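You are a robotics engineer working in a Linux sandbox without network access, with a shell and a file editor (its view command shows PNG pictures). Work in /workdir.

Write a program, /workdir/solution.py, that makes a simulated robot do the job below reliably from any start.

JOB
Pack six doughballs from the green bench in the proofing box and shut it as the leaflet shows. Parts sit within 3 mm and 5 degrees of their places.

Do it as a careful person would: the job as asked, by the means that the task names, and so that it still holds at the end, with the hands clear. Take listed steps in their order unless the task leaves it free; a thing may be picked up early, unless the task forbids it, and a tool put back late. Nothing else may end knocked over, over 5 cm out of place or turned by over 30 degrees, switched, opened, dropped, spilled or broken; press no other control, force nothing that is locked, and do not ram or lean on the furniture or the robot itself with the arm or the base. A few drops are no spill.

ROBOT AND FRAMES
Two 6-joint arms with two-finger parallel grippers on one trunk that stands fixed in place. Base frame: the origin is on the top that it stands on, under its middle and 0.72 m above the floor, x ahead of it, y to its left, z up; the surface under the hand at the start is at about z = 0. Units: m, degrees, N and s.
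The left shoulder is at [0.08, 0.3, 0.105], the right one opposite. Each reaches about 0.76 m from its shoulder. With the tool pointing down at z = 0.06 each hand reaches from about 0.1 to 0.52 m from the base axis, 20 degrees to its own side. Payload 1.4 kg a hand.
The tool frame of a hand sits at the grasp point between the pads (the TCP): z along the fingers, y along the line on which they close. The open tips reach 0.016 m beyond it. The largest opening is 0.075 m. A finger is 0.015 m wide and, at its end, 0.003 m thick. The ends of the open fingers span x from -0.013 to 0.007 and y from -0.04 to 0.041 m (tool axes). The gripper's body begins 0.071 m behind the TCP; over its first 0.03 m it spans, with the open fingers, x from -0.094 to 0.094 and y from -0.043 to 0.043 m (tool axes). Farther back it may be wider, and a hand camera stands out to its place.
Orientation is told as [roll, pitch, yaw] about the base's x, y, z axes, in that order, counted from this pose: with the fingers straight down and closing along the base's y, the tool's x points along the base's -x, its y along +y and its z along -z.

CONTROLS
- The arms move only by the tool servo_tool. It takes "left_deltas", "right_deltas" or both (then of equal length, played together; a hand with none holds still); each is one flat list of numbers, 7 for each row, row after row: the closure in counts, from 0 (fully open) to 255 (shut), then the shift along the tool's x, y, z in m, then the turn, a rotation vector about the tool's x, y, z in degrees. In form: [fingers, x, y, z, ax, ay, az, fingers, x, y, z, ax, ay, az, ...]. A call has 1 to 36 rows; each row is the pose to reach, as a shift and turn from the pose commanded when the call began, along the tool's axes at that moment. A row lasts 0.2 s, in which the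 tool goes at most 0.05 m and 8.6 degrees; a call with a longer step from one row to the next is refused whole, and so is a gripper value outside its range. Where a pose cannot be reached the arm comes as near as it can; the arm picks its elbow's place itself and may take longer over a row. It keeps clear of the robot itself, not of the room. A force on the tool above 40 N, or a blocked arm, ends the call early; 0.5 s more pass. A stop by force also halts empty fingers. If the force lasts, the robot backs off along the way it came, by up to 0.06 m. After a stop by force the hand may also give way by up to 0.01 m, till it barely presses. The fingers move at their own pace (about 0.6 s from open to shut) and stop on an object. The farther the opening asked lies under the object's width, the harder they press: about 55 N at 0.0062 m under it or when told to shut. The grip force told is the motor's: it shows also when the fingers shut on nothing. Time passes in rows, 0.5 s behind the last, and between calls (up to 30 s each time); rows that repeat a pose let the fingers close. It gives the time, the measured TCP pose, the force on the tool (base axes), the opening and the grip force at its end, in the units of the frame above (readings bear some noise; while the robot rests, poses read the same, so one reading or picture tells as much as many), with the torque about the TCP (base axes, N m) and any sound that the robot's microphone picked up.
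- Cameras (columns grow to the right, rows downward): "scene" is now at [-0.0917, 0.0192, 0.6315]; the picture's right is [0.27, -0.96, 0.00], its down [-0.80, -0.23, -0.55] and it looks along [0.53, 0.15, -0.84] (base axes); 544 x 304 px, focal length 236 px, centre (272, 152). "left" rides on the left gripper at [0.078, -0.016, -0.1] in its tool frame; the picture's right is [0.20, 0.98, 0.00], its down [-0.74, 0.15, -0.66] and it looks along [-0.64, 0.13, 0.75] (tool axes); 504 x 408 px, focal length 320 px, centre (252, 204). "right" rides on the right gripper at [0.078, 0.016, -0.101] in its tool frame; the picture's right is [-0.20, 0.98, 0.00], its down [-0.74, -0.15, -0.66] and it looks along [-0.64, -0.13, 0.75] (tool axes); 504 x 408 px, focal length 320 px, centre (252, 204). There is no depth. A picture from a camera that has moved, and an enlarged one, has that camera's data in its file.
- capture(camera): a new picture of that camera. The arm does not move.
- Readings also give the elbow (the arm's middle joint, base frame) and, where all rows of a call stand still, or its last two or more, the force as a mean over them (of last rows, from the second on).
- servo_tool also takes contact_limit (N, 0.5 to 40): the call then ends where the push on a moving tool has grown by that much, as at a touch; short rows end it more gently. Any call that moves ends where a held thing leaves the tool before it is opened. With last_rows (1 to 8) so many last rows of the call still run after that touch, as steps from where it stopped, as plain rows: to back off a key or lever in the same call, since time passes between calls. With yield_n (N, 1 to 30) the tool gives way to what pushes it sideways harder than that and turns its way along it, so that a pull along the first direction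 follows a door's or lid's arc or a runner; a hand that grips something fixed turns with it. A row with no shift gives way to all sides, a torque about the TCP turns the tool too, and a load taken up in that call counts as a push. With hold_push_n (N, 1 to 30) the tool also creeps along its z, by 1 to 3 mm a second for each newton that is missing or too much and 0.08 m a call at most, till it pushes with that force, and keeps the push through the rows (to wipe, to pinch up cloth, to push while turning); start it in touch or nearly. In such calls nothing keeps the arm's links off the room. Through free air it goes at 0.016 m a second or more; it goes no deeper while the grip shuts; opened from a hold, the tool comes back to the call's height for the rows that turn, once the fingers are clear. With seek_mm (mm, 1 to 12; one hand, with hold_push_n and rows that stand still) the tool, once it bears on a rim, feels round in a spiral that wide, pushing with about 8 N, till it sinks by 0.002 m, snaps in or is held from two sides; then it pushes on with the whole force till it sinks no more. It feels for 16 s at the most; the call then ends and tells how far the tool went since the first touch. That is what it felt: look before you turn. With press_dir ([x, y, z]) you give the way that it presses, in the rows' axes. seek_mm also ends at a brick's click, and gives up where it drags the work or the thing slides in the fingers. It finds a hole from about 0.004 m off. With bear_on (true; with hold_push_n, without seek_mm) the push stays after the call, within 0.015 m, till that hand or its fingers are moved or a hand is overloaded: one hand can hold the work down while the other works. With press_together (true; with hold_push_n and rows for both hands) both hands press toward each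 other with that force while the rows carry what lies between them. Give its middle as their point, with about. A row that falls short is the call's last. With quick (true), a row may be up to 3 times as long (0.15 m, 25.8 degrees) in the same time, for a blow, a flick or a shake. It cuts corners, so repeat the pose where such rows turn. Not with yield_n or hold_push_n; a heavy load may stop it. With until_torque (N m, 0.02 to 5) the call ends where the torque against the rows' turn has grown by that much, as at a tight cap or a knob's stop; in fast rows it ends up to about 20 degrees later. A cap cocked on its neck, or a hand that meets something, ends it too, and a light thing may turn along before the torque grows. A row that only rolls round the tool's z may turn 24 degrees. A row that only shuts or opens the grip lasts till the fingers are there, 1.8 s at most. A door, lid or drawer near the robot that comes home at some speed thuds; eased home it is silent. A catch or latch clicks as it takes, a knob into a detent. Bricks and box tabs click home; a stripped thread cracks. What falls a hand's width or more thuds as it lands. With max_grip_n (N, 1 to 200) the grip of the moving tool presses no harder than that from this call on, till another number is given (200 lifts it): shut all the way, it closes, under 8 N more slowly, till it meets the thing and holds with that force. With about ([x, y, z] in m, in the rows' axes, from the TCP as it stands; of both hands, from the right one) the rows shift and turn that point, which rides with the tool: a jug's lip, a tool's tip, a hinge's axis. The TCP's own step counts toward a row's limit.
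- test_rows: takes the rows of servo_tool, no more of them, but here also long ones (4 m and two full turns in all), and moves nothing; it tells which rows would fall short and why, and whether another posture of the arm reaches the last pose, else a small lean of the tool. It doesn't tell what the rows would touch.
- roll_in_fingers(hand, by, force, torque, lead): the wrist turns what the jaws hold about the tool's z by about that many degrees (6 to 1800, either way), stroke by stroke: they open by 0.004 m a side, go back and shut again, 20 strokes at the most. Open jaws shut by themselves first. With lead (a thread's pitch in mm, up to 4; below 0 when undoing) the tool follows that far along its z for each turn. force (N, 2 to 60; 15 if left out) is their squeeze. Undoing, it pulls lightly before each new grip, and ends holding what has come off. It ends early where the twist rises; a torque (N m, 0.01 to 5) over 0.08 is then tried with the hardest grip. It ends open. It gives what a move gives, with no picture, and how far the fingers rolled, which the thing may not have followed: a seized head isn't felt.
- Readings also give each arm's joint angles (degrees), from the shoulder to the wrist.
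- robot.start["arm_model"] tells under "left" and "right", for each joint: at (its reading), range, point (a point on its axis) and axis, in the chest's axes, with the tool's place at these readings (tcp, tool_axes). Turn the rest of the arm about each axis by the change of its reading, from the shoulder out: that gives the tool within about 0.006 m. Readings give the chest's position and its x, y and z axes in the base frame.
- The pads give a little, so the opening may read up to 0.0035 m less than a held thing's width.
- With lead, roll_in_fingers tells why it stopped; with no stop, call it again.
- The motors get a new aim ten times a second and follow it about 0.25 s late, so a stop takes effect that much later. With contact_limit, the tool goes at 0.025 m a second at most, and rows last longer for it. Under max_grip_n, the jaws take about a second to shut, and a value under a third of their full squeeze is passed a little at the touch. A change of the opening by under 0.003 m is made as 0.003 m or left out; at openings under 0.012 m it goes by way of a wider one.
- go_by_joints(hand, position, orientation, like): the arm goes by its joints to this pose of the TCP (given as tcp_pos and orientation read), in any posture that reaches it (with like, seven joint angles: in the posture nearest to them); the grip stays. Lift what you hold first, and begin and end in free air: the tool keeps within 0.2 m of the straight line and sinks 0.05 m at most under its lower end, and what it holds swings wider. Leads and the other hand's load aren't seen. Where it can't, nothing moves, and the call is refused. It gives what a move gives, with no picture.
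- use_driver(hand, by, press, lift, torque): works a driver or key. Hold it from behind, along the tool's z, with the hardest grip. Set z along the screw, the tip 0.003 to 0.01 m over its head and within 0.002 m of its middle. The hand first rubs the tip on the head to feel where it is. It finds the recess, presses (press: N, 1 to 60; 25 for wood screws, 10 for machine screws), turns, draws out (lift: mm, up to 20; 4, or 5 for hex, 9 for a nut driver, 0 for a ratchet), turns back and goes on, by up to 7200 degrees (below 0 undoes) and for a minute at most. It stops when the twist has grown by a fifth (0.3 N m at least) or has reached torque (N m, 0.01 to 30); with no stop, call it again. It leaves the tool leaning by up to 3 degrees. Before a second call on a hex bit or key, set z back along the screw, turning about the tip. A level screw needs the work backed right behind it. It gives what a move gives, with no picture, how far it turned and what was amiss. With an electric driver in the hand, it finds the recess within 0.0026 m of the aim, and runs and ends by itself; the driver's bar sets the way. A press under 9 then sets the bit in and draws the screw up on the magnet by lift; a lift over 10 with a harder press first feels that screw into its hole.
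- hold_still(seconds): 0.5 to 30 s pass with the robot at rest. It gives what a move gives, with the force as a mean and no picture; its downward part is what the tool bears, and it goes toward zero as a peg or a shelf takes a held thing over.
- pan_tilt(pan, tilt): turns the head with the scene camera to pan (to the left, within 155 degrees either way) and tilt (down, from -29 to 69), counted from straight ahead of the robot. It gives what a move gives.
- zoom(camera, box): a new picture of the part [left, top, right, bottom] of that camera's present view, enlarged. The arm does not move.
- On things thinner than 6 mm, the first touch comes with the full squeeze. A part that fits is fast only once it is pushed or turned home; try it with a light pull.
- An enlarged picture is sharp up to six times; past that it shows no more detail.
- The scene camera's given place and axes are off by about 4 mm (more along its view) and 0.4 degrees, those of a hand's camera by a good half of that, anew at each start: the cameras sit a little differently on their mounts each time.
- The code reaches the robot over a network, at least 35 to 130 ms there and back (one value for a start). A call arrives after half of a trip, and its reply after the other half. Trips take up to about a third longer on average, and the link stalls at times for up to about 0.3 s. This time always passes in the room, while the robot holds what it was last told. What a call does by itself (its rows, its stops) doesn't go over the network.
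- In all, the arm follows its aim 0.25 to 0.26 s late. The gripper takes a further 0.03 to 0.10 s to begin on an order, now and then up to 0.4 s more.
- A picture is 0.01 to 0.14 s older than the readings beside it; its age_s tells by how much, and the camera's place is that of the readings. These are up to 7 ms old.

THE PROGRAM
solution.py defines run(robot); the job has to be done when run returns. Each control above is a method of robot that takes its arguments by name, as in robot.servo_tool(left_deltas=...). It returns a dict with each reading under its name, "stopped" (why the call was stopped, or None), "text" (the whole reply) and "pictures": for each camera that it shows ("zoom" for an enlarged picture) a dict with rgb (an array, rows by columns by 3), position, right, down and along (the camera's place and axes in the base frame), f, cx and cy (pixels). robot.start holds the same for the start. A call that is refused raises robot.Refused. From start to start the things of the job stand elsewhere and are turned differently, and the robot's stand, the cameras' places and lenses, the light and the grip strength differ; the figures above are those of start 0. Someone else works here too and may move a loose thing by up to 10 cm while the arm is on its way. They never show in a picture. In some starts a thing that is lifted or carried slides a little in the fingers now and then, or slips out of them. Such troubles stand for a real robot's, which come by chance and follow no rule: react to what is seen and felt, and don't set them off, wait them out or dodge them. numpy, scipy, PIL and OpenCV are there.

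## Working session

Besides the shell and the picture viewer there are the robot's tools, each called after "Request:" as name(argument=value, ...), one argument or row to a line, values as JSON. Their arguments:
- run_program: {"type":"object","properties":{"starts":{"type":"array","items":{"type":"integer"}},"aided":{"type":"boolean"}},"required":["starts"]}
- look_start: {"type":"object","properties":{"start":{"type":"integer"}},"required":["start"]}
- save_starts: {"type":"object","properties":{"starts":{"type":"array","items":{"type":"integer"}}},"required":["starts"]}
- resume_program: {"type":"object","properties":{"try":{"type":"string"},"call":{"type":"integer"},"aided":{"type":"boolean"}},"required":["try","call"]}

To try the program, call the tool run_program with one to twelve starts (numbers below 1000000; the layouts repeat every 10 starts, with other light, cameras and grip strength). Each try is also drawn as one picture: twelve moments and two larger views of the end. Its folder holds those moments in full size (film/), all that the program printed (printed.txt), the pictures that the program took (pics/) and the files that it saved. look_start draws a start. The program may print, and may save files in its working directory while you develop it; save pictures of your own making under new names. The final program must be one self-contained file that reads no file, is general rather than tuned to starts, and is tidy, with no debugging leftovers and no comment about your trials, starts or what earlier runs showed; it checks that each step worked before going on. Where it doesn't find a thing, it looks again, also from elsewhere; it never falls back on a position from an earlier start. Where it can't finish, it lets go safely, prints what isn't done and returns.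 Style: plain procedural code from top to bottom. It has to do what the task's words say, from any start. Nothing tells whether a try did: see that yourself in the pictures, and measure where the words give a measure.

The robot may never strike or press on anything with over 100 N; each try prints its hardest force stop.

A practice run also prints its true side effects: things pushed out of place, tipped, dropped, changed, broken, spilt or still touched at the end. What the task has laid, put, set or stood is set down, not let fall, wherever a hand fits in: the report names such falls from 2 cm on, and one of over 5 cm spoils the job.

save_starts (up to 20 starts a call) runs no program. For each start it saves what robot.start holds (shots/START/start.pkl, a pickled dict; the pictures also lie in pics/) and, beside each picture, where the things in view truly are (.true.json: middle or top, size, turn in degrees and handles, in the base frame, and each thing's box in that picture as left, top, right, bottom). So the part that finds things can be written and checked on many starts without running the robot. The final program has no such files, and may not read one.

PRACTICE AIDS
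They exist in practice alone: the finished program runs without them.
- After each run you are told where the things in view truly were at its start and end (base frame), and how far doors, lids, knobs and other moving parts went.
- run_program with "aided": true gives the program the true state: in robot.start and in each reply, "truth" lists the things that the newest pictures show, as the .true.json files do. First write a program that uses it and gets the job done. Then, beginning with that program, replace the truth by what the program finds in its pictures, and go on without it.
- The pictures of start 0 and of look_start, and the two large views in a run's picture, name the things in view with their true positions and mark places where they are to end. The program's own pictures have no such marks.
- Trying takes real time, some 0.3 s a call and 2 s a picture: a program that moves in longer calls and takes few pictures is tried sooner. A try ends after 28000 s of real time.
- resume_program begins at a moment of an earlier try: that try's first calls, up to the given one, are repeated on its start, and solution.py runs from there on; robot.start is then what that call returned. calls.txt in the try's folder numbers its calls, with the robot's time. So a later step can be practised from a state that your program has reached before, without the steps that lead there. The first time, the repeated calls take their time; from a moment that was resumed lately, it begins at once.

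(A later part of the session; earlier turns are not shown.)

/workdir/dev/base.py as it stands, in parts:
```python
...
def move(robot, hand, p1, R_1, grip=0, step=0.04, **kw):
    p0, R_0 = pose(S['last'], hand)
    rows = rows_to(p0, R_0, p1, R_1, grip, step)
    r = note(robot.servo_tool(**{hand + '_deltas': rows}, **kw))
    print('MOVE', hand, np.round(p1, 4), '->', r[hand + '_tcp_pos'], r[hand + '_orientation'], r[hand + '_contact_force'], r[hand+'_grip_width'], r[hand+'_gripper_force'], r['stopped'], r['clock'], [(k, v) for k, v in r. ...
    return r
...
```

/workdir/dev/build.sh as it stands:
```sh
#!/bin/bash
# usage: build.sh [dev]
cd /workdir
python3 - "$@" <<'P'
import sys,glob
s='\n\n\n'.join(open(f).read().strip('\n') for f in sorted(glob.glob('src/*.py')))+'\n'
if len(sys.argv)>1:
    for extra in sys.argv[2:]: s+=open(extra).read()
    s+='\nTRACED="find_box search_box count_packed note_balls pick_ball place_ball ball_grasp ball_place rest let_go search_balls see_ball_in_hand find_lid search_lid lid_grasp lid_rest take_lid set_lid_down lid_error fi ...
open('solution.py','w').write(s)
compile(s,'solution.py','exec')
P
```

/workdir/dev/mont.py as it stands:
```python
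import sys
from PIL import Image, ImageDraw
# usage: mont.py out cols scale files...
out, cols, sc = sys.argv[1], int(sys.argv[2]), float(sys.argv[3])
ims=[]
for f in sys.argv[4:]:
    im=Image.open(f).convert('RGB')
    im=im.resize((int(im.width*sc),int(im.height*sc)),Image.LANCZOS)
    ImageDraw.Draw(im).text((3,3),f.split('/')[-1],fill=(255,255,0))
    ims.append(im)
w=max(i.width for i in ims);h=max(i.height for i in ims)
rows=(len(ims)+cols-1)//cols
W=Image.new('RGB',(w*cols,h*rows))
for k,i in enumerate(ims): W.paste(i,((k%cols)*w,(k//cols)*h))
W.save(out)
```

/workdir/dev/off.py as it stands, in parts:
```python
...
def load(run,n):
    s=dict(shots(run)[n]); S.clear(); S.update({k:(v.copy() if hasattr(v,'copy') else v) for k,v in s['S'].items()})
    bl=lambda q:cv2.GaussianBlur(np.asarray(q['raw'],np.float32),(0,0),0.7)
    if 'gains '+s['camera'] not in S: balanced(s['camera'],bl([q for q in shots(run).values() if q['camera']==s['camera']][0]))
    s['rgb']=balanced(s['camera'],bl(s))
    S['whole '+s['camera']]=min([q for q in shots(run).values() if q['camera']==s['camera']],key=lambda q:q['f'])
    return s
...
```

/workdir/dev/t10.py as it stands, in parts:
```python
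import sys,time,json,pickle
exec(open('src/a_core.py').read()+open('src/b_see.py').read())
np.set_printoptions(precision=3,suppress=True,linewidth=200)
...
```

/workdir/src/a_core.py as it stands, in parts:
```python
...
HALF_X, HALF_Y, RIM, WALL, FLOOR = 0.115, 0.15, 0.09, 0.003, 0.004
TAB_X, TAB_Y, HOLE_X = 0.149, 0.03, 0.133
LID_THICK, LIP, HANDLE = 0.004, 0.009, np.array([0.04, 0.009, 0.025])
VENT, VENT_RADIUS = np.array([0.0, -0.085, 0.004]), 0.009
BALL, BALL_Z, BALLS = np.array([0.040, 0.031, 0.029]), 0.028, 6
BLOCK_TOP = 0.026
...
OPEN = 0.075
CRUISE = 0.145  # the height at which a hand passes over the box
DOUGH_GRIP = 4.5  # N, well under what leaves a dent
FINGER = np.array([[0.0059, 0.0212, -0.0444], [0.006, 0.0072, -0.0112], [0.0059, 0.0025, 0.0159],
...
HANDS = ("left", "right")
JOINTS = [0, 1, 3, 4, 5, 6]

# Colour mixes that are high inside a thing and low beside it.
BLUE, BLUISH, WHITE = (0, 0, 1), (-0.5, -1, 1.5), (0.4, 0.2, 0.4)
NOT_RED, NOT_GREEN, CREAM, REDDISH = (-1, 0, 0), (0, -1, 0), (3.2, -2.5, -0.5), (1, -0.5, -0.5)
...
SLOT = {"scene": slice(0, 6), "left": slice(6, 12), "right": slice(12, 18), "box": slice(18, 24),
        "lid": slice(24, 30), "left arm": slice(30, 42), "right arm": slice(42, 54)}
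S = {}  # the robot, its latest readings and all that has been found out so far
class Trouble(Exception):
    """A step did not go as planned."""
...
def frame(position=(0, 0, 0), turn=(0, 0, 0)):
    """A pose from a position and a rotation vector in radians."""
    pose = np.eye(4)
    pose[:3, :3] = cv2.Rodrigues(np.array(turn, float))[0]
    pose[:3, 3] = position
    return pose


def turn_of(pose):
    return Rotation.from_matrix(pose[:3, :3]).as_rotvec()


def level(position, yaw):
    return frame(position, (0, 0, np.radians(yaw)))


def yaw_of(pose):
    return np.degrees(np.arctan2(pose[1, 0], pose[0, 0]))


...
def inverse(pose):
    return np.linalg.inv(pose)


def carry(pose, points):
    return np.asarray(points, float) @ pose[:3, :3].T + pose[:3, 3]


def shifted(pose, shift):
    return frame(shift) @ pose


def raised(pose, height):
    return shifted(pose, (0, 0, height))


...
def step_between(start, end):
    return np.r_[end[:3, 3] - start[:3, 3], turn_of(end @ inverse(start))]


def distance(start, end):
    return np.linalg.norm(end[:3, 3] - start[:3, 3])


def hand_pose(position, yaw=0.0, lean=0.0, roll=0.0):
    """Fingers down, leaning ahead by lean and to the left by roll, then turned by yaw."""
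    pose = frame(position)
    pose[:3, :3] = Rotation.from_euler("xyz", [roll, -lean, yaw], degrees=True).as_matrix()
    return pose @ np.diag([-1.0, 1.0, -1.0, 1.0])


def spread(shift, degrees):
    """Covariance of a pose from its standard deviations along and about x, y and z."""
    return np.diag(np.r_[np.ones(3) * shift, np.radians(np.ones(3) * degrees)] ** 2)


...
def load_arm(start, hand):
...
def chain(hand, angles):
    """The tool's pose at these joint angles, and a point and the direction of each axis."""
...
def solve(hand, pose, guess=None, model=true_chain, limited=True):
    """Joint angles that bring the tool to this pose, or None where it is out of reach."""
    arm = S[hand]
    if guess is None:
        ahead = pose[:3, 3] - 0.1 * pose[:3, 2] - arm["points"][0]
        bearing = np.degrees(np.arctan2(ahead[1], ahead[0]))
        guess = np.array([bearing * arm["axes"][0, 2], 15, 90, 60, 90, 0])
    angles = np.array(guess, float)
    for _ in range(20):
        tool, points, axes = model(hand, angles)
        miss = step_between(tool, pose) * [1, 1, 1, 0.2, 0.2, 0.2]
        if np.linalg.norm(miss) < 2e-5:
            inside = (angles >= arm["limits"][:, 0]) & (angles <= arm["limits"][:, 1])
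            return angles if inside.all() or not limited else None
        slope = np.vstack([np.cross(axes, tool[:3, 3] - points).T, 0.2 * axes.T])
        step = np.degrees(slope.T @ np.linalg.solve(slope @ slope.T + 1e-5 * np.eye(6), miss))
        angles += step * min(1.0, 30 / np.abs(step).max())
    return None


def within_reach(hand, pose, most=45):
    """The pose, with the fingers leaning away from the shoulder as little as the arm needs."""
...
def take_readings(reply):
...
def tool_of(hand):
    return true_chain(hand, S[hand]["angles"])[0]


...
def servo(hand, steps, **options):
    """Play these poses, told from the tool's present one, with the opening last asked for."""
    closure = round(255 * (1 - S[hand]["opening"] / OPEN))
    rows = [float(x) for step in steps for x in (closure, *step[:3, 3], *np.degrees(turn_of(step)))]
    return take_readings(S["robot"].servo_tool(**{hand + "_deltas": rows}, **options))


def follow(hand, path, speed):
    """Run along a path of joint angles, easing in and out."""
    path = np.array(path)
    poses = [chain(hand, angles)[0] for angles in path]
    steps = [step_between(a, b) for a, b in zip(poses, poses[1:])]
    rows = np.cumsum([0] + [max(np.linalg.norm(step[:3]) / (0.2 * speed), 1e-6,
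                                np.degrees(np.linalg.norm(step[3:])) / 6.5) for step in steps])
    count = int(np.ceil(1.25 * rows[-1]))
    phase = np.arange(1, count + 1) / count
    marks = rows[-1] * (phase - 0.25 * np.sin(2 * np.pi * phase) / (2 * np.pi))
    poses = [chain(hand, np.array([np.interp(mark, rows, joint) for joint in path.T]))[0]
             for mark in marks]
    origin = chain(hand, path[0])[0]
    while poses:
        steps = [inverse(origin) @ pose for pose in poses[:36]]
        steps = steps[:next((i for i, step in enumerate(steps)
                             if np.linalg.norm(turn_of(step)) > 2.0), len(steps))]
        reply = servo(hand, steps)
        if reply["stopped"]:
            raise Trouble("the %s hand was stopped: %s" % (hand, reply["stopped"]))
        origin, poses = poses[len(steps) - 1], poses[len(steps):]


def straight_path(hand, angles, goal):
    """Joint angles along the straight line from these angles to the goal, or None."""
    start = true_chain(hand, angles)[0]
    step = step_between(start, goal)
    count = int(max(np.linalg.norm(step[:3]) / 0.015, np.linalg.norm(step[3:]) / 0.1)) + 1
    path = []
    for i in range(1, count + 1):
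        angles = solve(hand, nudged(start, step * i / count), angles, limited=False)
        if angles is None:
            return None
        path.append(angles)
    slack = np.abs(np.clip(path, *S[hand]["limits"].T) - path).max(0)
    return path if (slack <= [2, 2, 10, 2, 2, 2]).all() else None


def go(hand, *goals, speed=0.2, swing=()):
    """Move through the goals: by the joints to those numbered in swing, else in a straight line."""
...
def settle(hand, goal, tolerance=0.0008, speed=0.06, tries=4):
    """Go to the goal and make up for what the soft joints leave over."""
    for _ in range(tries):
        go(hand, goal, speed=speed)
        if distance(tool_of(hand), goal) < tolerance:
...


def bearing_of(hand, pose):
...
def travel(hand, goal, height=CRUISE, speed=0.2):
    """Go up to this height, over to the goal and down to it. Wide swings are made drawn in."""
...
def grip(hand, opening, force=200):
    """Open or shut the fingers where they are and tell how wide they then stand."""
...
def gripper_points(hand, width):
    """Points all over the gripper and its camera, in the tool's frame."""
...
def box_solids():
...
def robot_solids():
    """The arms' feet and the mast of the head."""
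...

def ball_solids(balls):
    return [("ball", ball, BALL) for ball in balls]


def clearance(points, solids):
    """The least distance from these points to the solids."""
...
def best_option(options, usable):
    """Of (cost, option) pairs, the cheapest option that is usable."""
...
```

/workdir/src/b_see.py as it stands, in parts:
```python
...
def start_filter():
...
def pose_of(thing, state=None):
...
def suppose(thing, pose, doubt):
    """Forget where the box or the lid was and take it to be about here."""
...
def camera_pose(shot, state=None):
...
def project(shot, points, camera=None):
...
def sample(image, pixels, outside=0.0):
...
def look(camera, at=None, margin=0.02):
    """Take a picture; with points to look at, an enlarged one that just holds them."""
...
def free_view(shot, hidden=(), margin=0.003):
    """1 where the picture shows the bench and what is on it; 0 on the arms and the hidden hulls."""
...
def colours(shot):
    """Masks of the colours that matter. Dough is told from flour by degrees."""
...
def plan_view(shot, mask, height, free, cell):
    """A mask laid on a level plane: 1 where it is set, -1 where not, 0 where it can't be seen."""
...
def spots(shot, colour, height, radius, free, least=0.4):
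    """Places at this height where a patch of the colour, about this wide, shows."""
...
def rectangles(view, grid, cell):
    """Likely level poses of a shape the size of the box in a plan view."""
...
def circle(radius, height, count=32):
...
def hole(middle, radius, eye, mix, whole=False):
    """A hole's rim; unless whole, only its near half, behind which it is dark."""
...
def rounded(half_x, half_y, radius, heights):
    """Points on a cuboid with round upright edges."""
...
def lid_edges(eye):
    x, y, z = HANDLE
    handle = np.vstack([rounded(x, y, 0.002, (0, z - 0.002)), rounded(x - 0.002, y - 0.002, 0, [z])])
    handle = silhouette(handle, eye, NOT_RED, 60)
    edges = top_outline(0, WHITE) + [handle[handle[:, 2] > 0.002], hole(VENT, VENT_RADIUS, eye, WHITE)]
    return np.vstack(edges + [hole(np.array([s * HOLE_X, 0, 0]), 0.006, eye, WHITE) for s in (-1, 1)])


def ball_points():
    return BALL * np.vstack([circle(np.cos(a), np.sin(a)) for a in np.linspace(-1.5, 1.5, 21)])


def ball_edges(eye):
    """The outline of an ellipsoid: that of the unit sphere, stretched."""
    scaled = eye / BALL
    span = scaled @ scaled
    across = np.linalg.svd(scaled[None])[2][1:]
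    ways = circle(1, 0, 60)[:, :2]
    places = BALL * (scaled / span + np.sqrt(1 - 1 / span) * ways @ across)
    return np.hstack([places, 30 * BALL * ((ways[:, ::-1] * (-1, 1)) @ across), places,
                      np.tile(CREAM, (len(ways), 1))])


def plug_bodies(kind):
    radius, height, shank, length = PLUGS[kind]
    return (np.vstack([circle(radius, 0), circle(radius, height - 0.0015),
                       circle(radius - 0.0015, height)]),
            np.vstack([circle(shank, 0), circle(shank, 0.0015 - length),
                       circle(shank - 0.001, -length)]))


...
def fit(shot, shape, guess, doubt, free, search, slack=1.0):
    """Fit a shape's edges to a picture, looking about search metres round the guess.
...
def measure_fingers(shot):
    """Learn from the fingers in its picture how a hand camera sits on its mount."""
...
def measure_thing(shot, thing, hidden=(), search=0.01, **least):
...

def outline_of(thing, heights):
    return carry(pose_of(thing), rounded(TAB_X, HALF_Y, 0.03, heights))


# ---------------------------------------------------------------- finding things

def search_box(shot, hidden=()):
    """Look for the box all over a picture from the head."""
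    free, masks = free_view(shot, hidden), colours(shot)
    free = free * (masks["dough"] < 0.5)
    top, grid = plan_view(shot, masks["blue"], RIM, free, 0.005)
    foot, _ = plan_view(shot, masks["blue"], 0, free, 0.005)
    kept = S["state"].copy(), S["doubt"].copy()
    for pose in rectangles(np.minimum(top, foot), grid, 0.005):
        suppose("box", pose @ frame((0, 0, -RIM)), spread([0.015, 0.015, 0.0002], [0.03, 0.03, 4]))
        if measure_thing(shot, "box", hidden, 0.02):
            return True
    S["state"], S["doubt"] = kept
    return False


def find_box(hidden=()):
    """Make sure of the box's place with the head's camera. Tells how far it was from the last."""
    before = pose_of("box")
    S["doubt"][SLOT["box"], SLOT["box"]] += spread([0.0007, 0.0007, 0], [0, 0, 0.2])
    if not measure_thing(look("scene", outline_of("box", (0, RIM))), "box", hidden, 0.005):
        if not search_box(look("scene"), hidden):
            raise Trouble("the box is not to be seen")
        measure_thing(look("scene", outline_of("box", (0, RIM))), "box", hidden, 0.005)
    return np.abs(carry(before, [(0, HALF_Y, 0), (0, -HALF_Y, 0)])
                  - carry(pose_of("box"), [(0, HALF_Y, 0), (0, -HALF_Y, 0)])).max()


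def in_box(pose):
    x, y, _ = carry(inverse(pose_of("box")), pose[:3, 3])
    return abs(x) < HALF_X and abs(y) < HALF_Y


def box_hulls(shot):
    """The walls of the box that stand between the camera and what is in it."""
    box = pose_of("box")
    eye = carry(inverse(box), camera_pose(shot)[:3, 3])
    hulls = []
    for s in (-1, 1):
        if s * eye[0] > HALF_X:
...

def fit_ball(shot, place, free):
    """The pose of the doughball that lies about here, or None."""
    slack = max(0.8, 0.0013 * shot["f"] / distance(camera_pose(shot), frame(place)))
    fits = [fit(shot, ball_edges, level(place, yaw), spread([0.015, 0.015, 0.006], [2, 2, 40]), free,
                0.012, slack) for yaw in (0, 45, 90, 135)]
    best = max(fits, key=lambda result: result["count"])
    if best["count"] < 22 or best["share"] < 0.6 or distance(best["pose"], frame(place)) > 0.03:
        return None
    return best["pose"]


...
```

View /workdir/pics/a.png

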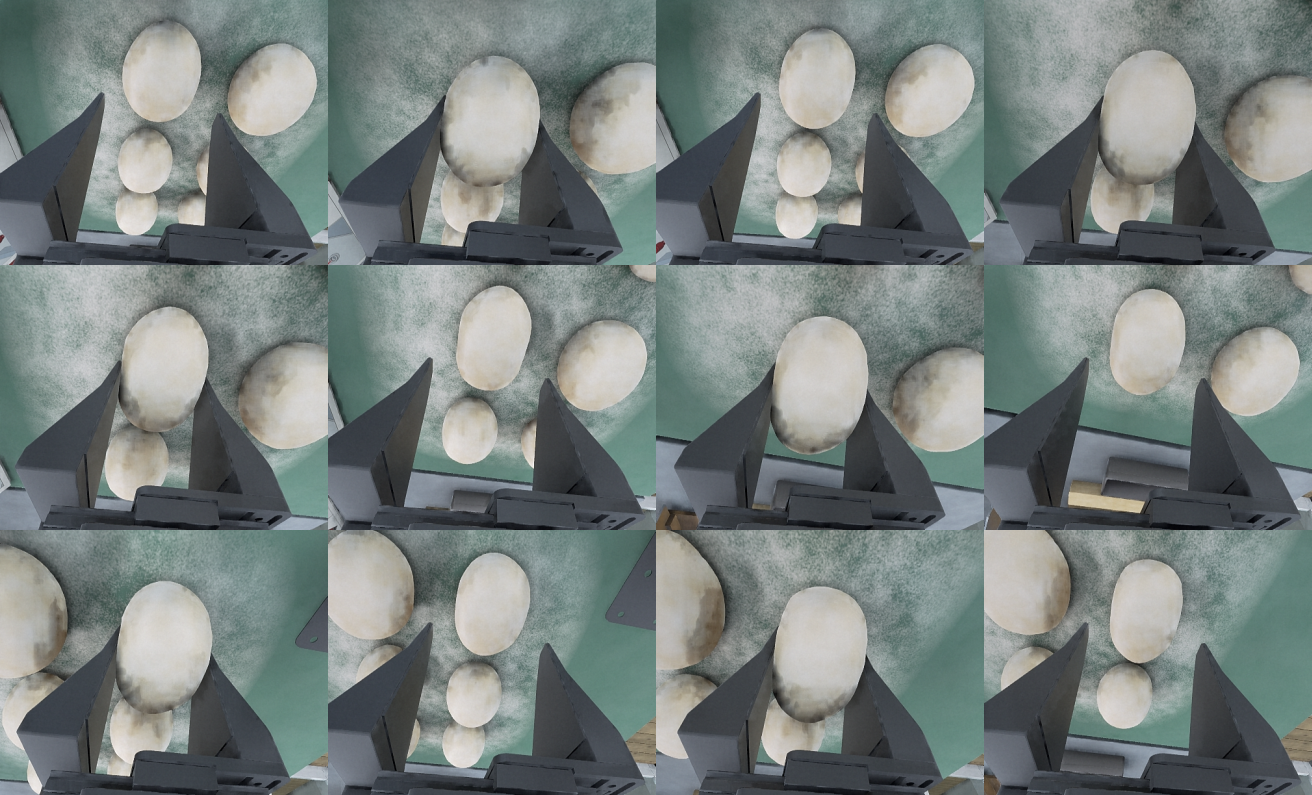

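```bash
cd /workdir && python3 - <<'E'
p='src/a_core.py'; s=open(p).read()
s=s.replace('''BALL, BALL_Z, BALLS = np.array([0.040, 0.031, 0.029]), 0.028, 6''','''BALLS, BALL_Z = 6, 0.028
BALL, SQUEEZED = np.array([0.042, 0.0325, 0.030]), np.array([0.044, 0.029, 0.031])  # half axes''')
s=s.replace('DOUGH_GRIP = 4.5  # N, well under what leaves a dent','DOUGH_OPENING, DOUGH_FORCE = 0.051, 4.5  # dough creeps, so the opening is limited too')
old=s[s.index('    origin = chain(hand, path[0])[0]\n'):s.index('def straight_path(')]
new='''    origin = chain(hand, path[0])[0]
    for _ in range(8):
        steps = [inverse(origin) @ pose for pose in poses[:36]]
        steps = steps[:next((i for i, step in enumerate(steps)
                             if np.linalg.norm(turn_of(step)) > 2.0), len(steps))]
        stopped = servo(hand, steps)["stopped"]
        if not stopped:
            origin, poses = poses[len(steps) - 1], poses[len(steps):]
            if not poses:
                return
        elif "left the tool" in stopped:
            # Soft things set this off too. Whether it is true is seen after the move.
            origin = chain(hand, S[hand]["angles"])[0]
            poses = poses[np.argmin([np.linalg.norm(step_between(origin, pose) * WEIGHTS)
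                                     for pose in poses[:len(steps)]]):]
        else:
            break
    raise Trouble("the %s hand was stopped: %s" % (hand, stopped))


'''
s=s.replace(old,new)
s=s.replace('miss = step_between(tool, pose) * [1, 1, 1, 0.2, 0.2, 0.2]','miss = step_between(tool, pose) * WEIGHTS')
s=s.replace('JOINTS = [0, 1, 3, 4, 5, 6]\n','JOINTS = [0, 1, 3, 4, 5, 6]\nWEIGHTS = np.array([1, 1, 1, 0.2, 0.2, 0.2])  # weighs a turn against a shift\n')
s=s.replace('np.vstack([np.cross(axes, tool[:3, 3] - points).T, 0.2 * axes.T])','np.vstack([np.cross(axes, tool[:3, 3] - points).T, axes.T]) * WEIGHTS[:, None]')
s=s.replace('''def ball_solids(balls):
    return [("ball", ball, BALL) for ball in balls]''','''def ball_solids(balls, size):
    return [("ball", ball, size) for ball in balls]''')
open(p,'w').write(s)
p='src/b_see.py'; s=open(p).read()
old=s[s.index('def ball_points('):s.index('def plug_bodies(')]
new='''def ball_points():
    return SQUEEZED * np.vstack([circle(np.cos(a), np.sin(a), 16) for a in np.linspace(-1.5, 1.5, 13)])


def ball_shape(size):
    """The outline of an ellipsoid, which is that of the unit sphere, stretched."""
    def ball_edges(eye):
        scaled = eye / size
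        span = scaled @ scaled
        across = np.linalg.svd(scaled[None])[2][1:]
        ways = circle(1, 0, 60)[:, :2]
        places = size * (scaled / span + np.sqrt(1 - 1 / span) * ways @ across)
        return np.hstack([places, 30 * size * ((ways[:, ::-1] * (-1, 1)) @ across), places,
                          np.tile(CREAM, (len(ways), 1))])
    return ball_edges


'''
s=s.replace(old,new)
old=s[s.index('def fit_ball('):]
new='''def fit_ball(shot, place, size, free):
    """The pose of the doughball that lies about here, or None."""
    slack = max(0.8, 0.0017 * shot["f"] / distance(camera_pose(shot), frame(place)))
    fits = [fit(shot, ball_shape(size), level(place, yaw), spread([0.015, 0.015, 0.004], [2, 2, 40]),
                free, 0.012, slack) for yaw in (0, 45, 90, 135)]
    best = max(fits, key=lambda result: result["count"])
    if best["count"] < 22 or best["share"] < 0.6 or distance(best["pose"], frame(place)) > 0.03:
        return None
    return best["pose"]


def find_balls(shot, packed=False):
    """The doughballs that a picture shows, either in the box or out of it."""
    free, balls = free_view(shot, box_hulls(shot) if packed else ()), []
    height = BALL_Z + 0.002 + FLOOR * packed
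    for place in spots(shot, "dough", height, 0.03, free, 0.2):
        if in_box(frame(place)) == packed:
            ball = fit_ball(shot, place, SQUEEZED if packed else BALL, free)
            if ball is not None and all(distance(ball, other) > 0.04 for other in balls):
                balls.append(ball)
    return balls
'''
s=s.replace(old,new)
open(p,'w').write(s)
E
cat > src/c_dough.py <<'E'
# ---------------------------------------------------------------- the doughballs

def note_balls(shot):
    """Bring the list of loose doughballs up to date with a picture; gives those that it shows."""
    seen = find_balls(shot)
    S["loose"] = seen + [ball for ball in S["loose"]
                         if all(distance(ball, other) > 0.05 for other in seen)]
    return seen


def forget_ball(ball):
    S["loose"] = [other for other in S["loose"] if distance(other, ball) > 0.05]


def search_balls():
    """Swing the left hand's camera across the bench till a loose doughball shows."""
    for bearing in (75, 20, -15, -50, 110):
        travel("left", outlook("left", bearing))
        note_balls(look("scene"))
        note_balls(look("left"))
        if S["loose"]:
            break


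def count_packed():
    """Look into the box with the head's camera; notes the balls in the box's frame."""
    find_box()
    S["packed"] = [inverse(pose_of("box")) @ ball for ball in find_balls(S["last scene"], True)]
    return len(S["packed"])


def ball_grasp(ball):
    """A grasp across the ball's waist that keeps the hand off all else."""
    others = [other for other in S["loose"] if distance(other, ball) > 0.05]
    solids = box_solids() + robot_solids() + ball_solids(others, BALL)
    points, options = gripper_points("left", OPEN), []
    ahead = (yaw_of(ball) - bearing_of("left", ball) + 90) % 180 - 90 + bearing_of("left", ball)
    for turn in (0, -10, 10, -20, 20, 180, 170, 190):
        for lean in (0, 10, -10, 20, 30, 40):
            pose = hand_pose((*ball[:2, 3], BALL_Z + 0.001), ahead + turn, lean)
            room = clearance(carry(pose, points), solids)
            if room > 0.001:
                options.append((abs(np.sin(np.radians(turn))) * 6 + (turn > 90) + abs(lean) / 15
                                + 300 * max(0, 0.01 - room), pose))
    grasp = best_option(options, lambda pose: solve("left", pose) is not None)
    if grasp is None:
        forget_ball(ball)
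        raise Trouble("a doughball lies where the hand can't take it")
    return grasp


def pick_ball():
    """Take up a loose doughball, with a last look from just above it."""
    ball = min(S["loose"], key=lambda ball: distance(ball, pose_of("box")))
    grasp = ball_grasp(ball)
    for _ in range(4):
        hover, expected = raised(grasp, 0.064), ball
        near = distance(tool_of("left"), hover) < 0.04
        travel("left", hover, hover[2, 3] if near else CRUISE)
        forget_ball(expected)
        ball = min(note_balls(look("left")), key=lambda b: distance(b, expected), default=None)
        if ball is None:
            raise Trouble("a doughball is not where it was")
        grasp = ball_grasp(ball)
        if np.linalg.norm(step_between(hover, raised(grasp, 0.064)) * (1, 1, 1, 0, 0, 0.04)) < 0.016:
            break
    else:
        raise Trouble("a doughball's place stays in doubt")
    forget_ball(ball)
    settle("left", raised(grasp, 0.05), 0.0015)
    settle("left", grasp, 0.002)
    grip("left", DOUGH_OPENING, DOUGH_FORCE)
    S["in hand"] = inverse(tool_of("left")) @ level((*ball[:2, 3], BALL_Z), yaw_of(ball))


def see_ball_in_hand(shot):
    """Tells whether the left hand still holds its doughball, and notes how it sits."""
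    tool = tool_of("left")
    patch = project(shot, carry(tool @ S["in hand"], 0.4 * ball_points()))
    if sample(np.float32(colours(shot)["dough"]), patch[None]).mean() < 0.35:
        return False
    result = fit(shot, ball_shape(SQUEEZED), tool @ S["in hand"], spread([0.006, 0.004, 0.01], 12),
                 free_view(shot), 0.015, 4)
    if result["share"] > 0.6:
        S["in hand"] = inverse(tool) @ result["pose"]
    return result["share"] > 0.6 or S["reply"]["left_gripper_force"] > 0.6


def ball_place():
    """A free place on the box's floor, as the pose of the hand that holds the ball there."""
    box = pose_of("box")
    solids = box_solids() + ball_solids([box @ ball for ball in S["packed"]], SQUEEZED)
    points = np.vstack([gripper_points("left", DOUGH_OPENING + 0.016),
                        carry(S["in hand"], ball_points())])
    places = [(x, y) for x in (0.048, -0.052) for y in (-0.08, 0, 0.08)]
    options = []
    for rank, (x, y) in enumerate(places):
        for dx, dy in np.mgrid[-2:3, -2:3].reshape(2, -1).T * 0.008:
            middle = carry(box, (x + dx, y + dy, FLOOR + BALL_Z + 0.005))
            if clearance(middle[None], solids) < 0.02:
                continue
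            for lean in (0, 10, 20):
                pose = hand_pose(middle, yaw_of(box), lean)
                pose = shifted(pose, middle - carry(pose, S["in hand"][:3, 3]))
                room = clearance(carry(pose, points), solids)
                if room > -0.004:
                    options.append((0.2 * rank + 40 * np.hypot(dx, dy) + lean / 100
                                    + 400 * max(0, 0.006 - room), pose))
        if options and min(cost for cost, _ in options) < 0.2 * rank + 0.4:
            break
    place = best_option(options, lambda pose: solve("left", pose) is not None)
    if place is None:
        raise Trouble("the hand finds no room in the box")
    return place


def place_ball():
    """Set the doughball down in the box, with a last look from just above it."""
    place = ball_place()
    for _ in range(4):
        hover = raised(place, CRUISE - place[2, 3])
        travel("left", hover)
        shot = look("left")
        if not see_ball_in_hand(shot):
            del S["in hand"]
            raise Trouble("a doughball slipped from the fingers")
        hidden = [carry(tool_of("left") @ S["in hand"], 1.1 * ball_points())]
        if not measure_thing(shot, "box", hidden, count=40):
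            find_box(hidden)
        place = ball_place()
        if np.linalg.norm(place[:2, 3] - hover[:2, 3]) < 0.02:
            break
    go("left", within_reach("left", raised(place, 0.085)), raised(place, 0.008), speed=0.12)
    settle("left", place, 0.002, 0.04)
    grip("left", DOUGH_OPENING + 0.016, DOUGH_FORCE)
    del S["in hand"]
    go("left", within_reach("left", raised(tool_of("left"), CRUISE - place[2, 3])), speed=0.12)


def pack_dough():
    placed = 0
    for _ in range(BALLS + 8):
        try:
            S["left"]["opening"] = OPEN
            travel("left", outlook("left", 45))
            packed = count_packed()
            note_balls(look("left"))
            if packed >= BALLS and (placed >= BALLS or not S["loose"]):
                return
            if not S["loose"]:
                search_balls()
            if not S["loose"]:
                break
            pick_ball()
            place_ball()
            placed += 1
        except Trouble as trouble:
            print("trying again:", trouble)
            let_go("left")
    if placed < BALLS or S["loose"]:
        raise Trouble("not all six doughballs are in the box")
E
cat > src/z_run.py <<'E'
# ---------------------------------------------------------------- the job

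def outlook(hand, bearing):
    """A pose near the shoulder from which the hand's camera looks over the bench."""
    spot = S[hand]["points"][0] + 0.21 * level((0, 0, 0), bearing)[:3, 0]
    return hand_pose((*spot[:2], CRUISE), bearing)


def let_go(hand):
    grip(hand, OPEN, DOUGH_FORCE)


def set_up(robot):
    S.clear()
    S.update(robot=robot, loose=[], packed=[])
    for hand in HANDS:
        load_arm(robot.start, hand)
    start_filter()
    take_readings(robot.pan_tilt(pan=12, tilt=55))
    for hand in HANDS:
        measure_fingers(look(hand))
    if not search_box(look("scene")):
        raise Trouble("the box is not to be seen")
    find_box()
    measure_thing(S["last left"], "box", search=0.02)
    travel("left", hand_pose(carry(pose_of("box"), (-0.08, 0, CRUISE + 0.005)), 0, 10))
    find_box()
    measure_thing(look("left"), "box", search=0.015)


def run(robot):
    set_up(robot)
    pack_dough()
E
cat > dev/t15.py <<'E'
exec(open('dev/off.py').read())
for n in (28,31,34,56,59,62,83,89,109,115,134,140,39):
    s=load('009',n); S['left']['angles']=s['arms']['left'][0]; S['reply']={'left_gripper_force':0}
    S['in hand']=frame((0,0,0.001)); r=see_ball_in_hand(s); print(n,r,S['in hand'][:3,3])
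E
python3 dev/t15.py; dev/build.sh dev
```

```text
28 True [-0.0032 -0.0001 -0.004 ]
31 True [-0.0037 -0.0004 -0.0036]
34 True [-0.0031 -0.0003 -0.003 ]
56 True [-0.0027  0.0012  0.0011]
59 True [-0.0017  0.0002  0.0133]
62 True [-0.0016  0.0001  0.0126]
83 True [-0.0011 -0.0008 -0.0037]
89 True [-0.0018 -0.0011 -0.0038]
109 True [-0.002   0.0015  0.0016]
115 True [-0.0021  0.0016  0.0017]
134 True [-0.0033  0.0019 -0.0029]
140 True [-0.003   0.0014 -0.0029]
39 False [0.    0.    0.001]
```

Request:
run_program(
  starts=[1],
)

```text
start 1: the program ran to its end; ended at 188 s after 119 calls; force stops 0; side effects: none; picture: runs/010_start1/film.png
truly, at the start (base frame, m): proofing box top [0.4, 0.17, 0.004], turned -90.0 degrees; doughball middle [0.307, 0.51, 0.027]; doughball middle [0.209, 0.512, 0.028]; doughball middle [0.307, 0.624, 0.028]; doughball middle [0.307, 0.398, 0.028]; doughball middle [0.209, 0.624, 0.028]; proofing box middle [0.4, 0.17, 0.045], turned -90.0 degrees; proofing box lid middle [0.405, -0.155, 0.019], turned -88.0 degrees; vent bung middle [0.161, 0.056, 0.029], turned 178.0 degrees; locking peg middle [0.165, 0.186, 0.027], turned 178.0 degrees; locking peg middle [0.163, 0.121, 0.027], turned 178.0 degrees; proofing leaflet middle [0.564, 0.54, 0.133], turned -90.0 degrees; red towel middle [0.299, -0.548, 0.022], its own corners [[0.256, -0.653, 0.026], [0.387, -0.613, 0.003], [0.309, -0.586, 0.06], [0.2, -0.44, 0.003]], 19% lying open; peg block middle [0.163, 0.121, 0.013], turned 178.0 degrees; filler stopper middle [0.475, -0.535, -0.158], turned 180.0 degrees; basil pot middle [0.575, -0.54, -0.122], turned -90.0 degrees
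truly, at the end (base frame, m): doughball middle [0.453, 0.089, 0.033]; doughball middle [0.454, 0.172, 0.032]; doughball middle [0.451, 0.251, 0.032]; doughball middle [0.347, 0.092, 0.033]; doughball middle [0.348, 0.173, 0.032]; doughball middle [0.346, 0.25, 0.032]; proofing box middle [0.4, 0.17, 0.045], turned -90.0 degrees; proofing box lid middle [0.405, -0.155, 0.019], turned -88.0 degrees; vent bung middle [0.161, 0.056, 0.029], turned 178.0 degrees; locking peg middle [0.165, 0.186, 0.027], turned 178.0 degrees; locking peg middle [0.163, 0.121, 0.027], turned 178.0 degrees; red towel middle [0.299, -0.548, 0.022], its own corners [[0.256, -0.653, 0.026], [0.387, -0.613, 0.003], [0.309, -0.586, 0.06], [0.2, -0.44, 0.003]], 19% lying open; peg block middle [0.163, 0.121, 0.013], turned 178.0 degrees; proofing leaflet middle [0.564, 0.54, 0.133], turned -90.0 degrees; filler stopper middle [0.475, -0.535, -0.158], turned 180.0 degrees; basil pot middle [0.575, -0.54, -0.122], turned -90.0 degrees
trying again: a doughball slipped from the fingers
```

```bash
cd /workdir && R=runs/010_start1; grep -E "< (count_packed|see_ball|place_ball|pick_ball)|stopped" $R/log.txt | cut -c1-170; python3 dev/mont.py pics/a.png 4 0.65 $(ls $R/ov/*left* | sed -n '3,10p') $(ls $R/ov/*scene* | tail -4)
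```

```text
[10 6.7] < count_packed 0 (cpu 0.1)
[16 15.2] < pick_ball None (cpu 0.3)
[17 15.2]   servo_tool left 27  [0.3083, 0.4073, 0.0946] [-2.7, -0.2, 87.5] F [0.0, 0.1, -1.8] w 0.049 2.5 stopped in row 3 (left hand): the held thing left the tool; the
[19 22.9] < see_ball_in_hand False (cpu 0.0)
[19 22.9] < place_ball RAISED Trouble('a doughball slipped from the fingers')
[22 28.2] < count_packed 0 (cpu 0.1)
[30 35.7]   servo_tool left 3 {'max_grip_n': 4.5} [0.3102, 0.3731, 0.028] [-2.8, 0.0, 75.7] F [0.2, 0.2, 1.7] w 0.0486 4.0 stopped in row 3 (left hand): the held thing le
[30 38.3] < pick_ball None (cpu 0.3)
[32 44.0] < see_ball_in_hand True (cpu 0.0)
[34 45.5] < see_ball_in_hand True (cpu 0.0)
[36 47.0] < see_ball_in_hand True (cpu 0.0)
[40 53.2] < place_ball None (cpu 0.7)
[42 57.1] < count_packed 1 (cpu 0.1)
[49 66.6] < pick_ball None (cpu 0.3)
[50 66.6]   servo_tool left 26  [0.2105, 0.4094, 0.0948] [-3.0, -0.2, 88.5] F [-0.2, -1.3, 0.0] w 0.0515 0.9 stopped in row 3 (left hand): the held thing left the tool; t
[52 74.0] < see_ball_in_hand True (cpu 0.0)
[56 80.2] < place_ball None (cpu 0.3)
[58 83.6] < count_packed 2 (cpu 0.1)
[66 90.9]   servo_tool left 3 {'max_grip_n': 4.5} [0.3049, 0.5242, 0.0285] [-3.1, -0.3, 92.0] F [1.4, 0.3, 0.1] w 0.0509 2.5 stopped in row 3 (left hand): the held thing 
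[66 94.0] < pick_ball None (cpu 0.6)
[68 100.3] < see_ball_in_hand True (cpu 0.0)
[72 106.6] < place_ball None (cpu 0.4)
[74 110.2] < count_packed 3 (cpu 0.2)
[80 119.6] < pick_ball None (cpu 0.3)
[82 125.3] < see_ball_in_hand True (cpu 0.0)
[86 131.6] < place_ball None (cpu 0.4)
[88 135.2] < count_packed 4 (cpu 0.3)
[95 145.0] < pick_ball None (cpu 0.3)
[96 145.0]   servo_tool left 29  [0.304, 0.6389, 0.0924] [-5.3, -3.0, 95.7] F [-0.1, -0.3, -2.0] w 0.049 2.4 stopped in row 3 (left hand): the held thing left the tool; t
[98 153.3] < see_ball_in_hand True (cpu 0.0)
[102 159.5] < place_ball None (cpu 0.5)
[104 162.7] < count_packed 5 (cpu 0.3)
[110 172.0] < pick_ball None (cpu 0.2)
[112 178.2] < see_ball_in_hand True (cpu 0.0)
[116 184.5] < place_ball None (cpu 0.5)
[118 187.1] < count_packed 6 (cpu 0.4)
```

View /workdir/pics/a.png

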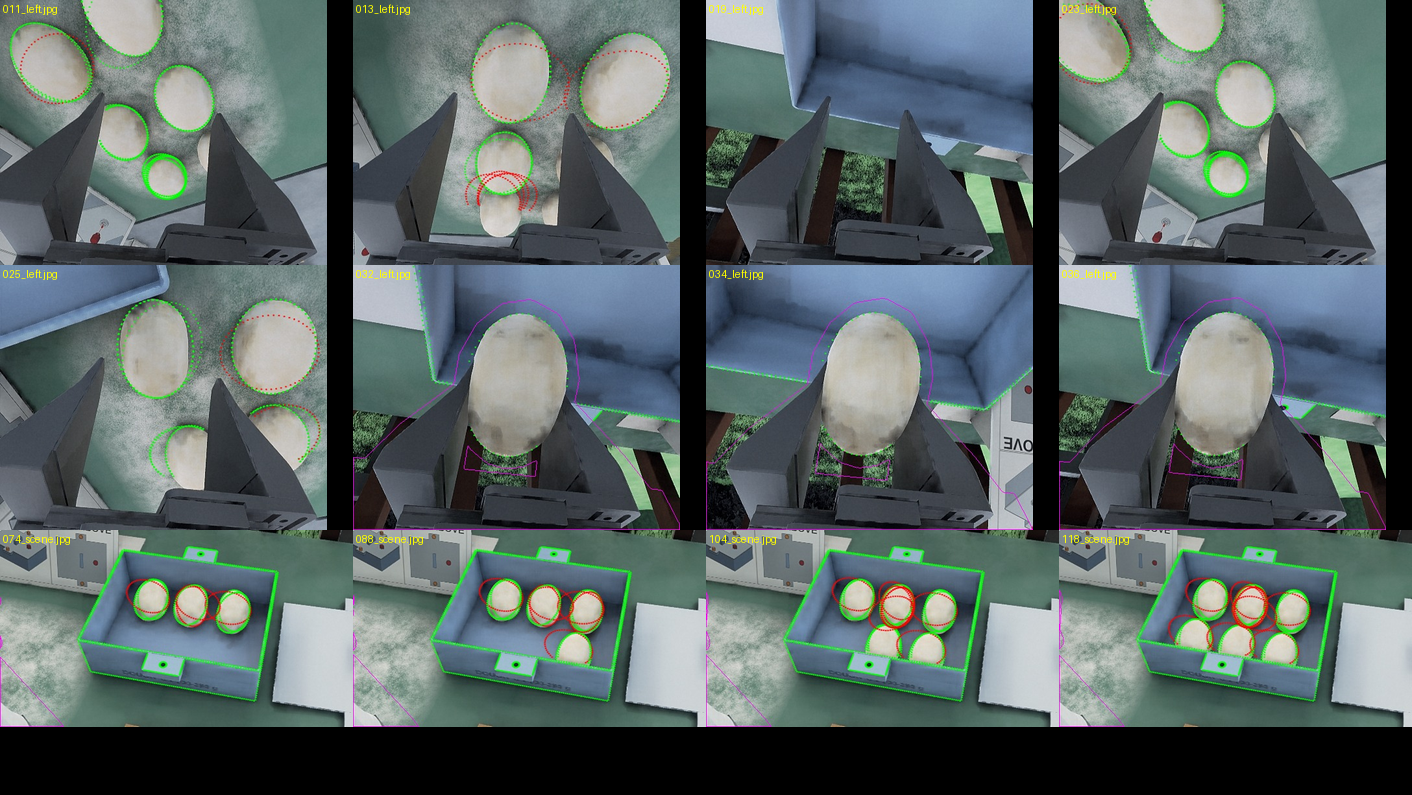

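```bash
cd /workdir && python3 - <<'E'
p='src/c_dough.py'; s=open(p).read()
old=s[s.index('    places = [(x, y) for x in (0.048'):s.index('def place_ball(')]
new='''    places = [(x, y) for x in (0.048, -0.052) for y in (-0.08, 0, 0.08)]
    for least in (0.003, -0.004):
        for x, y in places:
            options = []
            for dx, dy in np.mgrid[-3:4, -3:4].reshape(2, -1).T * 0.007:
                middle = carry(box, (x + dx, y + dy, FLOOR + BALL_Z + 0.005))
                for lean in (0, 10, 20) if clearance(middle[None], solids) > 0.022 else ():
                    pose = hand_pose(middle, yaw_of(box), lean)
                    pose = shifted(pose, middle - carry(pose, S["in hand"][:3, 3]))
                    room = clearance(carry(pose, points), solids)
                    if room > least:
                        options.append((40 * np.hypot(dx, dy) + lean / 100
                                        + 400 * max(0, 0.007 - room), pose))
            place = best_option(options, lambda pose: solve("left", pose) is not None)
            if place is not None:
                return place
    raise Trouble("the hand finds no room in the box")


'''
s=s.replace(old,new)
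s=s.replace('''    grip("left", DOUGH_OPENING, DOUGH_FORCE)
    S["in hand"]''','''    grip("left", DOUGH_OPENING, DOUGH_FORCE)
    servo("left", [np.eye(4)] * 6)
    S["in hand"]''')
s=s.replace('''    find_box()
    S["packed"]''','''    find("box")
    S["packed"]''').replace('find_box(hidden)','find("box", hidden)')
open(p,'w').write(s)

p='src/b_see.py'; s=open(p).read()
old=s[s.index('def outline_of('):s.index('def in_box(')]
new='''def outline_of(thing):
    return carry(pose_of(thing), rounded(TAB_X, HALF_Y, 0.03, (0, RIM if thing == "box" else 0.02)))


def lid_hulls():
    """What the lid hides from view: its plate with the lip, and the two tabs."""
    return [carry(pose_of("lid"), rounded(x, y, 0.001, (0, -depth)))
            for x, y, depth in ((HALF_X, HALF_Y, LID_THICK + LIP), (TAB_X, TAB_Y, LID_THICK))]


def gap_between(one, other):
    """How far apart the corners of two poses of the box or lid lie."""
    corners = rounded(HALF_X, HALF_Y, 0.001, [0])
    return np.linalg.norm(carry(one, corners) - carry(other, corners), axis=1).max()


'''
new+='''# ---------------------------------------------------------------- finding things

def box_guesses(shot, free):
    masks = colours(shot)
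    free = free * (masks["dough"] < 0.5)
    top, grid = plan_view(shot, masks["blue"], RIM, free, 0.005)
    foot, _ = plan_view(shot, masks["blue"], 0, free, 0.005)
    return [(raised(pose, -RIM), spread([0.015, 0.015, 0.0002], [0.03, 0.03, 4]))
            for pose in rectangles(np.minimum(top, foot), grid, 0.005)]


def lid_guesses(shot, free):
    """Level poses on the bench and on the box first, then poses that may be tilted."""
    white, guesses = colours(shot)["white"], []
    for height, rise, tilt in ((LID_THICK + LIP, 0.001, 0.3), (RIM + LIP, 0.005, 2), (0.06, 0.03, 12)):
        guesses += [(pose, spread([0.015, 0.015, rise], [tilt, tilt, 4]))
                    for pose in rectangles(*plan_view(shot, white, height, free, 0.005), 0.005)]
    return guesses


def search(thing, shot, hidden=()):
    """Look for the box or the lid all over a picture from the head."""
    kept = S["state"].copy(), S["doubt"].copy()
    for guess in (box_guesses if thing == "box" else lid_guesses)(shot, free_view(shot, hidden)):
        suppose(thing, *guess)
        if measure_thing(shot, thing, hidden, 0.02):
            return True
    S["state"], S["doubt"] = kept
    return False


def find(thing, hidden=()):
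    """Make sure of the place of the box or the lid with the head's camera."""
    if S["doubt"][SLOT[thing], SLOT[thing]].any():
        S["doubt"][SLOT[thing], SLOT[thing]] += spread([0.0007, 0.0007, 0], [0, 0, 0.2])
        if measure_thing(look("scene", outline_of(thing)), thing, hidden, 0.005):
            return
    if not search(thing, look("scene"), hidden):
        raise Trouble("the %s is not to be seen" % thing)
    measure_thing(look("scene", outline_of(thing)), thing, hidden, 0.005)


'''
s=s.replace(old,new)
s=s.replace('hole(VENT, VENT_RADIUS, eye, WHITE)','hole(VENT, VENT_RADIUS, eye, WHITE)')
open(p,'w').write(s)
p='src/z_run.py'; s=open(p).read()
s=s.replace('''    if not search_box(look("scene")):
        raise Trouble("the box is not to be seen")
''','').replace('find_box()','find("box")').replace("    pack_dough()\n","    pack_dough()\n    fit_lid()\n")
open(p,'w').write(s)
p='dev/build.sh'; s=open(p).read(); s=s.replace('find_box search_box','find search lid_plan see_held_lid move_lid seat_error'); open(p,'w').write(s)
E
cat > src/d_lid.py <<'E'
# ---------------------------------------------------------------- the lid

SEAT = frame((0, 0, RIM + LID_THICK))  # the shut lid, in the frame of the box
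LID_CRUISE = 0.135


def lid_rests():
    """Poses in which the lid lies safely askew on the rim, the squarest first."""
    rests = [(yaw / 10 + 100 * shift, level((-0.55 * shift, -0.85 * shift, SEAT[2, 3] + LIP), yaw))
             for yaw in range(20, 55, 5) for shift in (0, 0.015, 0.03, 0.045)]
    return [rest for _, rest in sorted(rests, key=lambda pair: pair[0])]


def lid_goal(hand, hold):
    """Where in the box's frame this hand is to put the lid, holding it like this.

    Only the left hand can set it square. The right one lays it on the rim for the left.
    """
    for goal in [SEAT] if hand == "left" else lid_rests():
        pose = pose_of("box") @ goal @ hold
        if all(solve(hand, shifted(pose, shift)) is not None
               for shift in ((0, 0.012, 0), (0.012, 0, 0.035))):
            return goal
    return None


def lid_plan():
    """The hand that is to take the lid next, and its hold on the handle in the lid's frame."""
    for hand, leans in (("left", (10, 20, 30)), ("right", (30, 20, 35))):
        for lean in leans:
            hold = hand_pose((0, 0, 0.0205), 0, lean)
            grasp = pose_of("lid") @ hold
            if all(solve(hand, raised(grasp, rise)) is not None for rise in (0, 0.045)) and \
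                    lid_goal(hand, hold) is not None:
                return hand, hold
    raise Trouble("neither hand can bring the lid to the box")


def take_lid(hand, hold):
    """Grip the handle, with a last look from just above it."""
    S[hand]["opening"] = 0.055
    for attempt in range(5):
        hover = within_reach(hand, raised(pose_of("lid") @ hold, 0.045 if attempt else 0.07))
        travel(hand, hover, hover[2, 3] if attempt else max(CRUISE, hover[2, 3]))
        find("lid")
        seen = measure_thing(look(hand), "lid", search=0.008 if attempt else 0.02)
        if attempt and seen and distance(hover, raised(pose_of("lid") @ hold, 0.045)) < 0.012:
            break
    else:
        raise Trouble("the lid's place stays in doubt")
    settle(hand, raised(pose_of("lid") @ hold, 0.025), 0.0015)
    settle(hand, pose_of("lid") @ hold, 0.0012)
    if not 0.013 < grip(hand, 0) < 0.023:
        raise Trouble("the fingers missed the lid's handle")
    S["in hand"] = inverse(tool_of(hand)) @ pose_of("lid")


def see_held_lid(hand):
    """Measure how the lid hangs in the hand."""
    suppose("lid", tool_of(hand) @ S["in hand"], spread(0.005, 3))
    if S[hand]["width"] < 0.013:
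        del S["in hand"]
        raise Trouble("the lid slipped from the fingers")
    if not measure_thing(look("scene", outline_of("lid")), "lid", search=0.012):
        suppose("lid", tool_of(hand) @ S["in hand"], spread(0.012, 10))
        if not measure_thing(S["last scene"], "lid", search=0.03):
            raise Trouble("the lid does not show where the hand holds it")
    S["in hand"] = inverse(tool_of(hand)) @ pose_of("lid")


def steer_lid(hand, goal, tolerance):
    """Bring the held lid to this pose in the box's frame, by what the head's camera sees."""
    for _ in range(5):
        settle(hand, pose_of("box") @ goal @ inverse(S["in hand"]), tolerance / 2, 0.1, 2)
        see_held_lid(hand)
        if gap_between(pose_of("lid"), pose_of("box") @ goal) < tolerance:
            break


def move_lid(hand, hold):
    take_lid(hand, hold)
    goal = lid_goal(hand, hold)
    if goal is None:
        raise Trouble("the box is out of the %s hand's reach" % hand)
    lifted = raised(tool_of(hand), max(0.02, LID_CRUISE - 0.01 * (hand == "left") - pose_of("lid")[2, 3]))
    go(hand, lifted, speed=0.1)
    see_held_lid(hand)
    if hand == "right":
        find("box", lid_hulls())
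    above = raised(goal, LID_CRUISE - 0.01 * (hand == "left") - goal[2, 3])
    go(hand, pose_of("box") @ above @ inverse(S["in hand"]), speed=0.1)
    see_held_lid(hand)
    find("box", lid_hulls())
    if hand == "left":
        steer_lid(hand, raised(goal, LIP + 0.005), 0.002)
    else:
        steer_lid(hand, raised(goal, 0.012), 0.005)
    settle(hand, pose_of("box") @ raised(goal, -0.001) @ inverse(S["in hand"]), 0.0015, 0.03, 2)
    see_held_lid(hand)
    grip(hand, 0.05)
    del S["in hand"]
    go(hand, within_reach(hand, raised(tool_of(hand), 0.04)), speed=0.1)
    S["doubt"][SLOT["lid"], SLOT["lid"]] += spread(0.003, 1.5)


def seat_error():
    return gap_between(pose_of("lid"), pose_of("box") @ SEAT)


def fit_lid():
    for _ in range(7):
        hand = "left"
        try:
            find("lid")
            find("box", lid_hulls())
            if seat_error() < 0.003:
                return
            hand, hold = lid_plan()
            move_lid(hand, hold)
        except Trouble as trouble:
            print("trying again:", trouble)
            let_go(hand)
        travel(hand, outlook(hand, 45 if hand == "left" else -15), 0.175)
    raise Trouble("the lid is not shut")
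E
cat > dev/x2.py <<'E'

def pack_dough():
    travel("left", outlook("left", 45))
E
sed -i 's/def ball_edges/def ball_edges/' src/b_see.py; dev/build.sh dev dev/x2.py
```

```text
(no output)
```

Request:
run_program(
  starts=[1],
)

```text
start 1: the program ran to its end; ended at 45 s after 52 calls; force stops 0; side effects: none; picture: runs/011_start1/film.png
truly, at the start (base frame, m): proofing box top [0.4, 0.17, 0.004], turned -90.0 degrees; doughball middle [0.307, 0.51, 0.027]; doughball middle [0.209, 0.512, 0.028]; doughball middle [0.307, 0.624, 0.028]; doughball middle [0.307, 0.398, 0.028]; doughball middle [0.209, 0.624, 0.028]; proofing box middle [0.4, 0.17, 0.045], turned -90.0 degrees; proofing box lid middle [0.405, -0.155, 0.019], turned -88.0 degrees; vent bung middle [0.161, 0.056, 0.029], turned 178.0 degrees; locking peg middle [0.165, 0.186, 0.027], turned 178.0 degrees; locking peg middle [0.163, 0.121, 0.027], turned 178.0 degrees; proofing leaflet middle [0.564, 0.54, 0.133], turned -90.0 degrees; red towel middle [0.299, -0.548, 0.022], its own corners [[0.256, -0.653, 0.026], [0.387, -0.613, 0.003], [0.309, -0.586, 0.06], [0.2, -0.44, 0.003]], 19% lying open; peg block middle [0.163, 0.121, 0.013], turned 178.0 degrees; filler stopper middle [0.475, -0.535, -0.158], turned 180.0 degrees; basil pot middle [0.575, -0.54, -0.122], turned -90.0 degrees
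truly, at the end (base frame, m): doughball middle [0.209, 0.399, 0.028]; proofing box top [0.4, 0.17, 0.004], turned -90.0 degrees; doughball middle [0.307, 0.51, 0.027]; doughball middle [0.209, 0.512, 0.028]; doughball middle [0.307, 0.398, 0.028]; proofing box middle [0.4, 0.17, 0.045], turned -90.0 degrees; proofing box lid middle [0.405, -0.157, 0.019], turned -89.0 degrees; vent bung middle [0.161, 0.056, 0.029], turned 178.0 degrees; locking peg middle [0.165, 0.186, 0.027], turned 178.0 degrees; locking peg middle [0.163, 0.121, 0.027], turned 178.0 degrees; red towel middle [0.299, -0.548, 0.022], its own corners [[0.256, -0.653, 0.026], [0.387, -0.613, 0.003], [0.309, -0.586, 0.06], [0.2, -0.44, 0.003]], 19% lying open; peg block middle [0.163, 0.121, 0.013], turned 178.0 degrees; proofing leaflet middle [0.564, 0.54, 0.133], turned -90.0 degrees; fire grate middle [0.243, 0.852, 0.018], turned 0.0 degrees
trying again: the box is out of the right hand's reach
trying again: neither hand can bring the lid to the box
trying again: neither hand can bring the lid to the box
trying again: neither hand can bring the lid to the box
trying again: neither hand can bring the lid to the box
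trying again: neither hand can bring the lid to the box
trying again: neither hand can bring the lid to the box
Traceback (most recent call last):
  File "solution.py", line 1303, in run
    _run(_Spy(robot))
    ~~~~^^^^^^^^^^^^^
  File "solution.py", line 1225, in run
    fit_lid()
    ~~~~~~~^^
  File "solution.py", line 1191, in fit_lid
    raise Trouble("the lid is not shut")
<run_path>.Trouble: the lid is not shut
```

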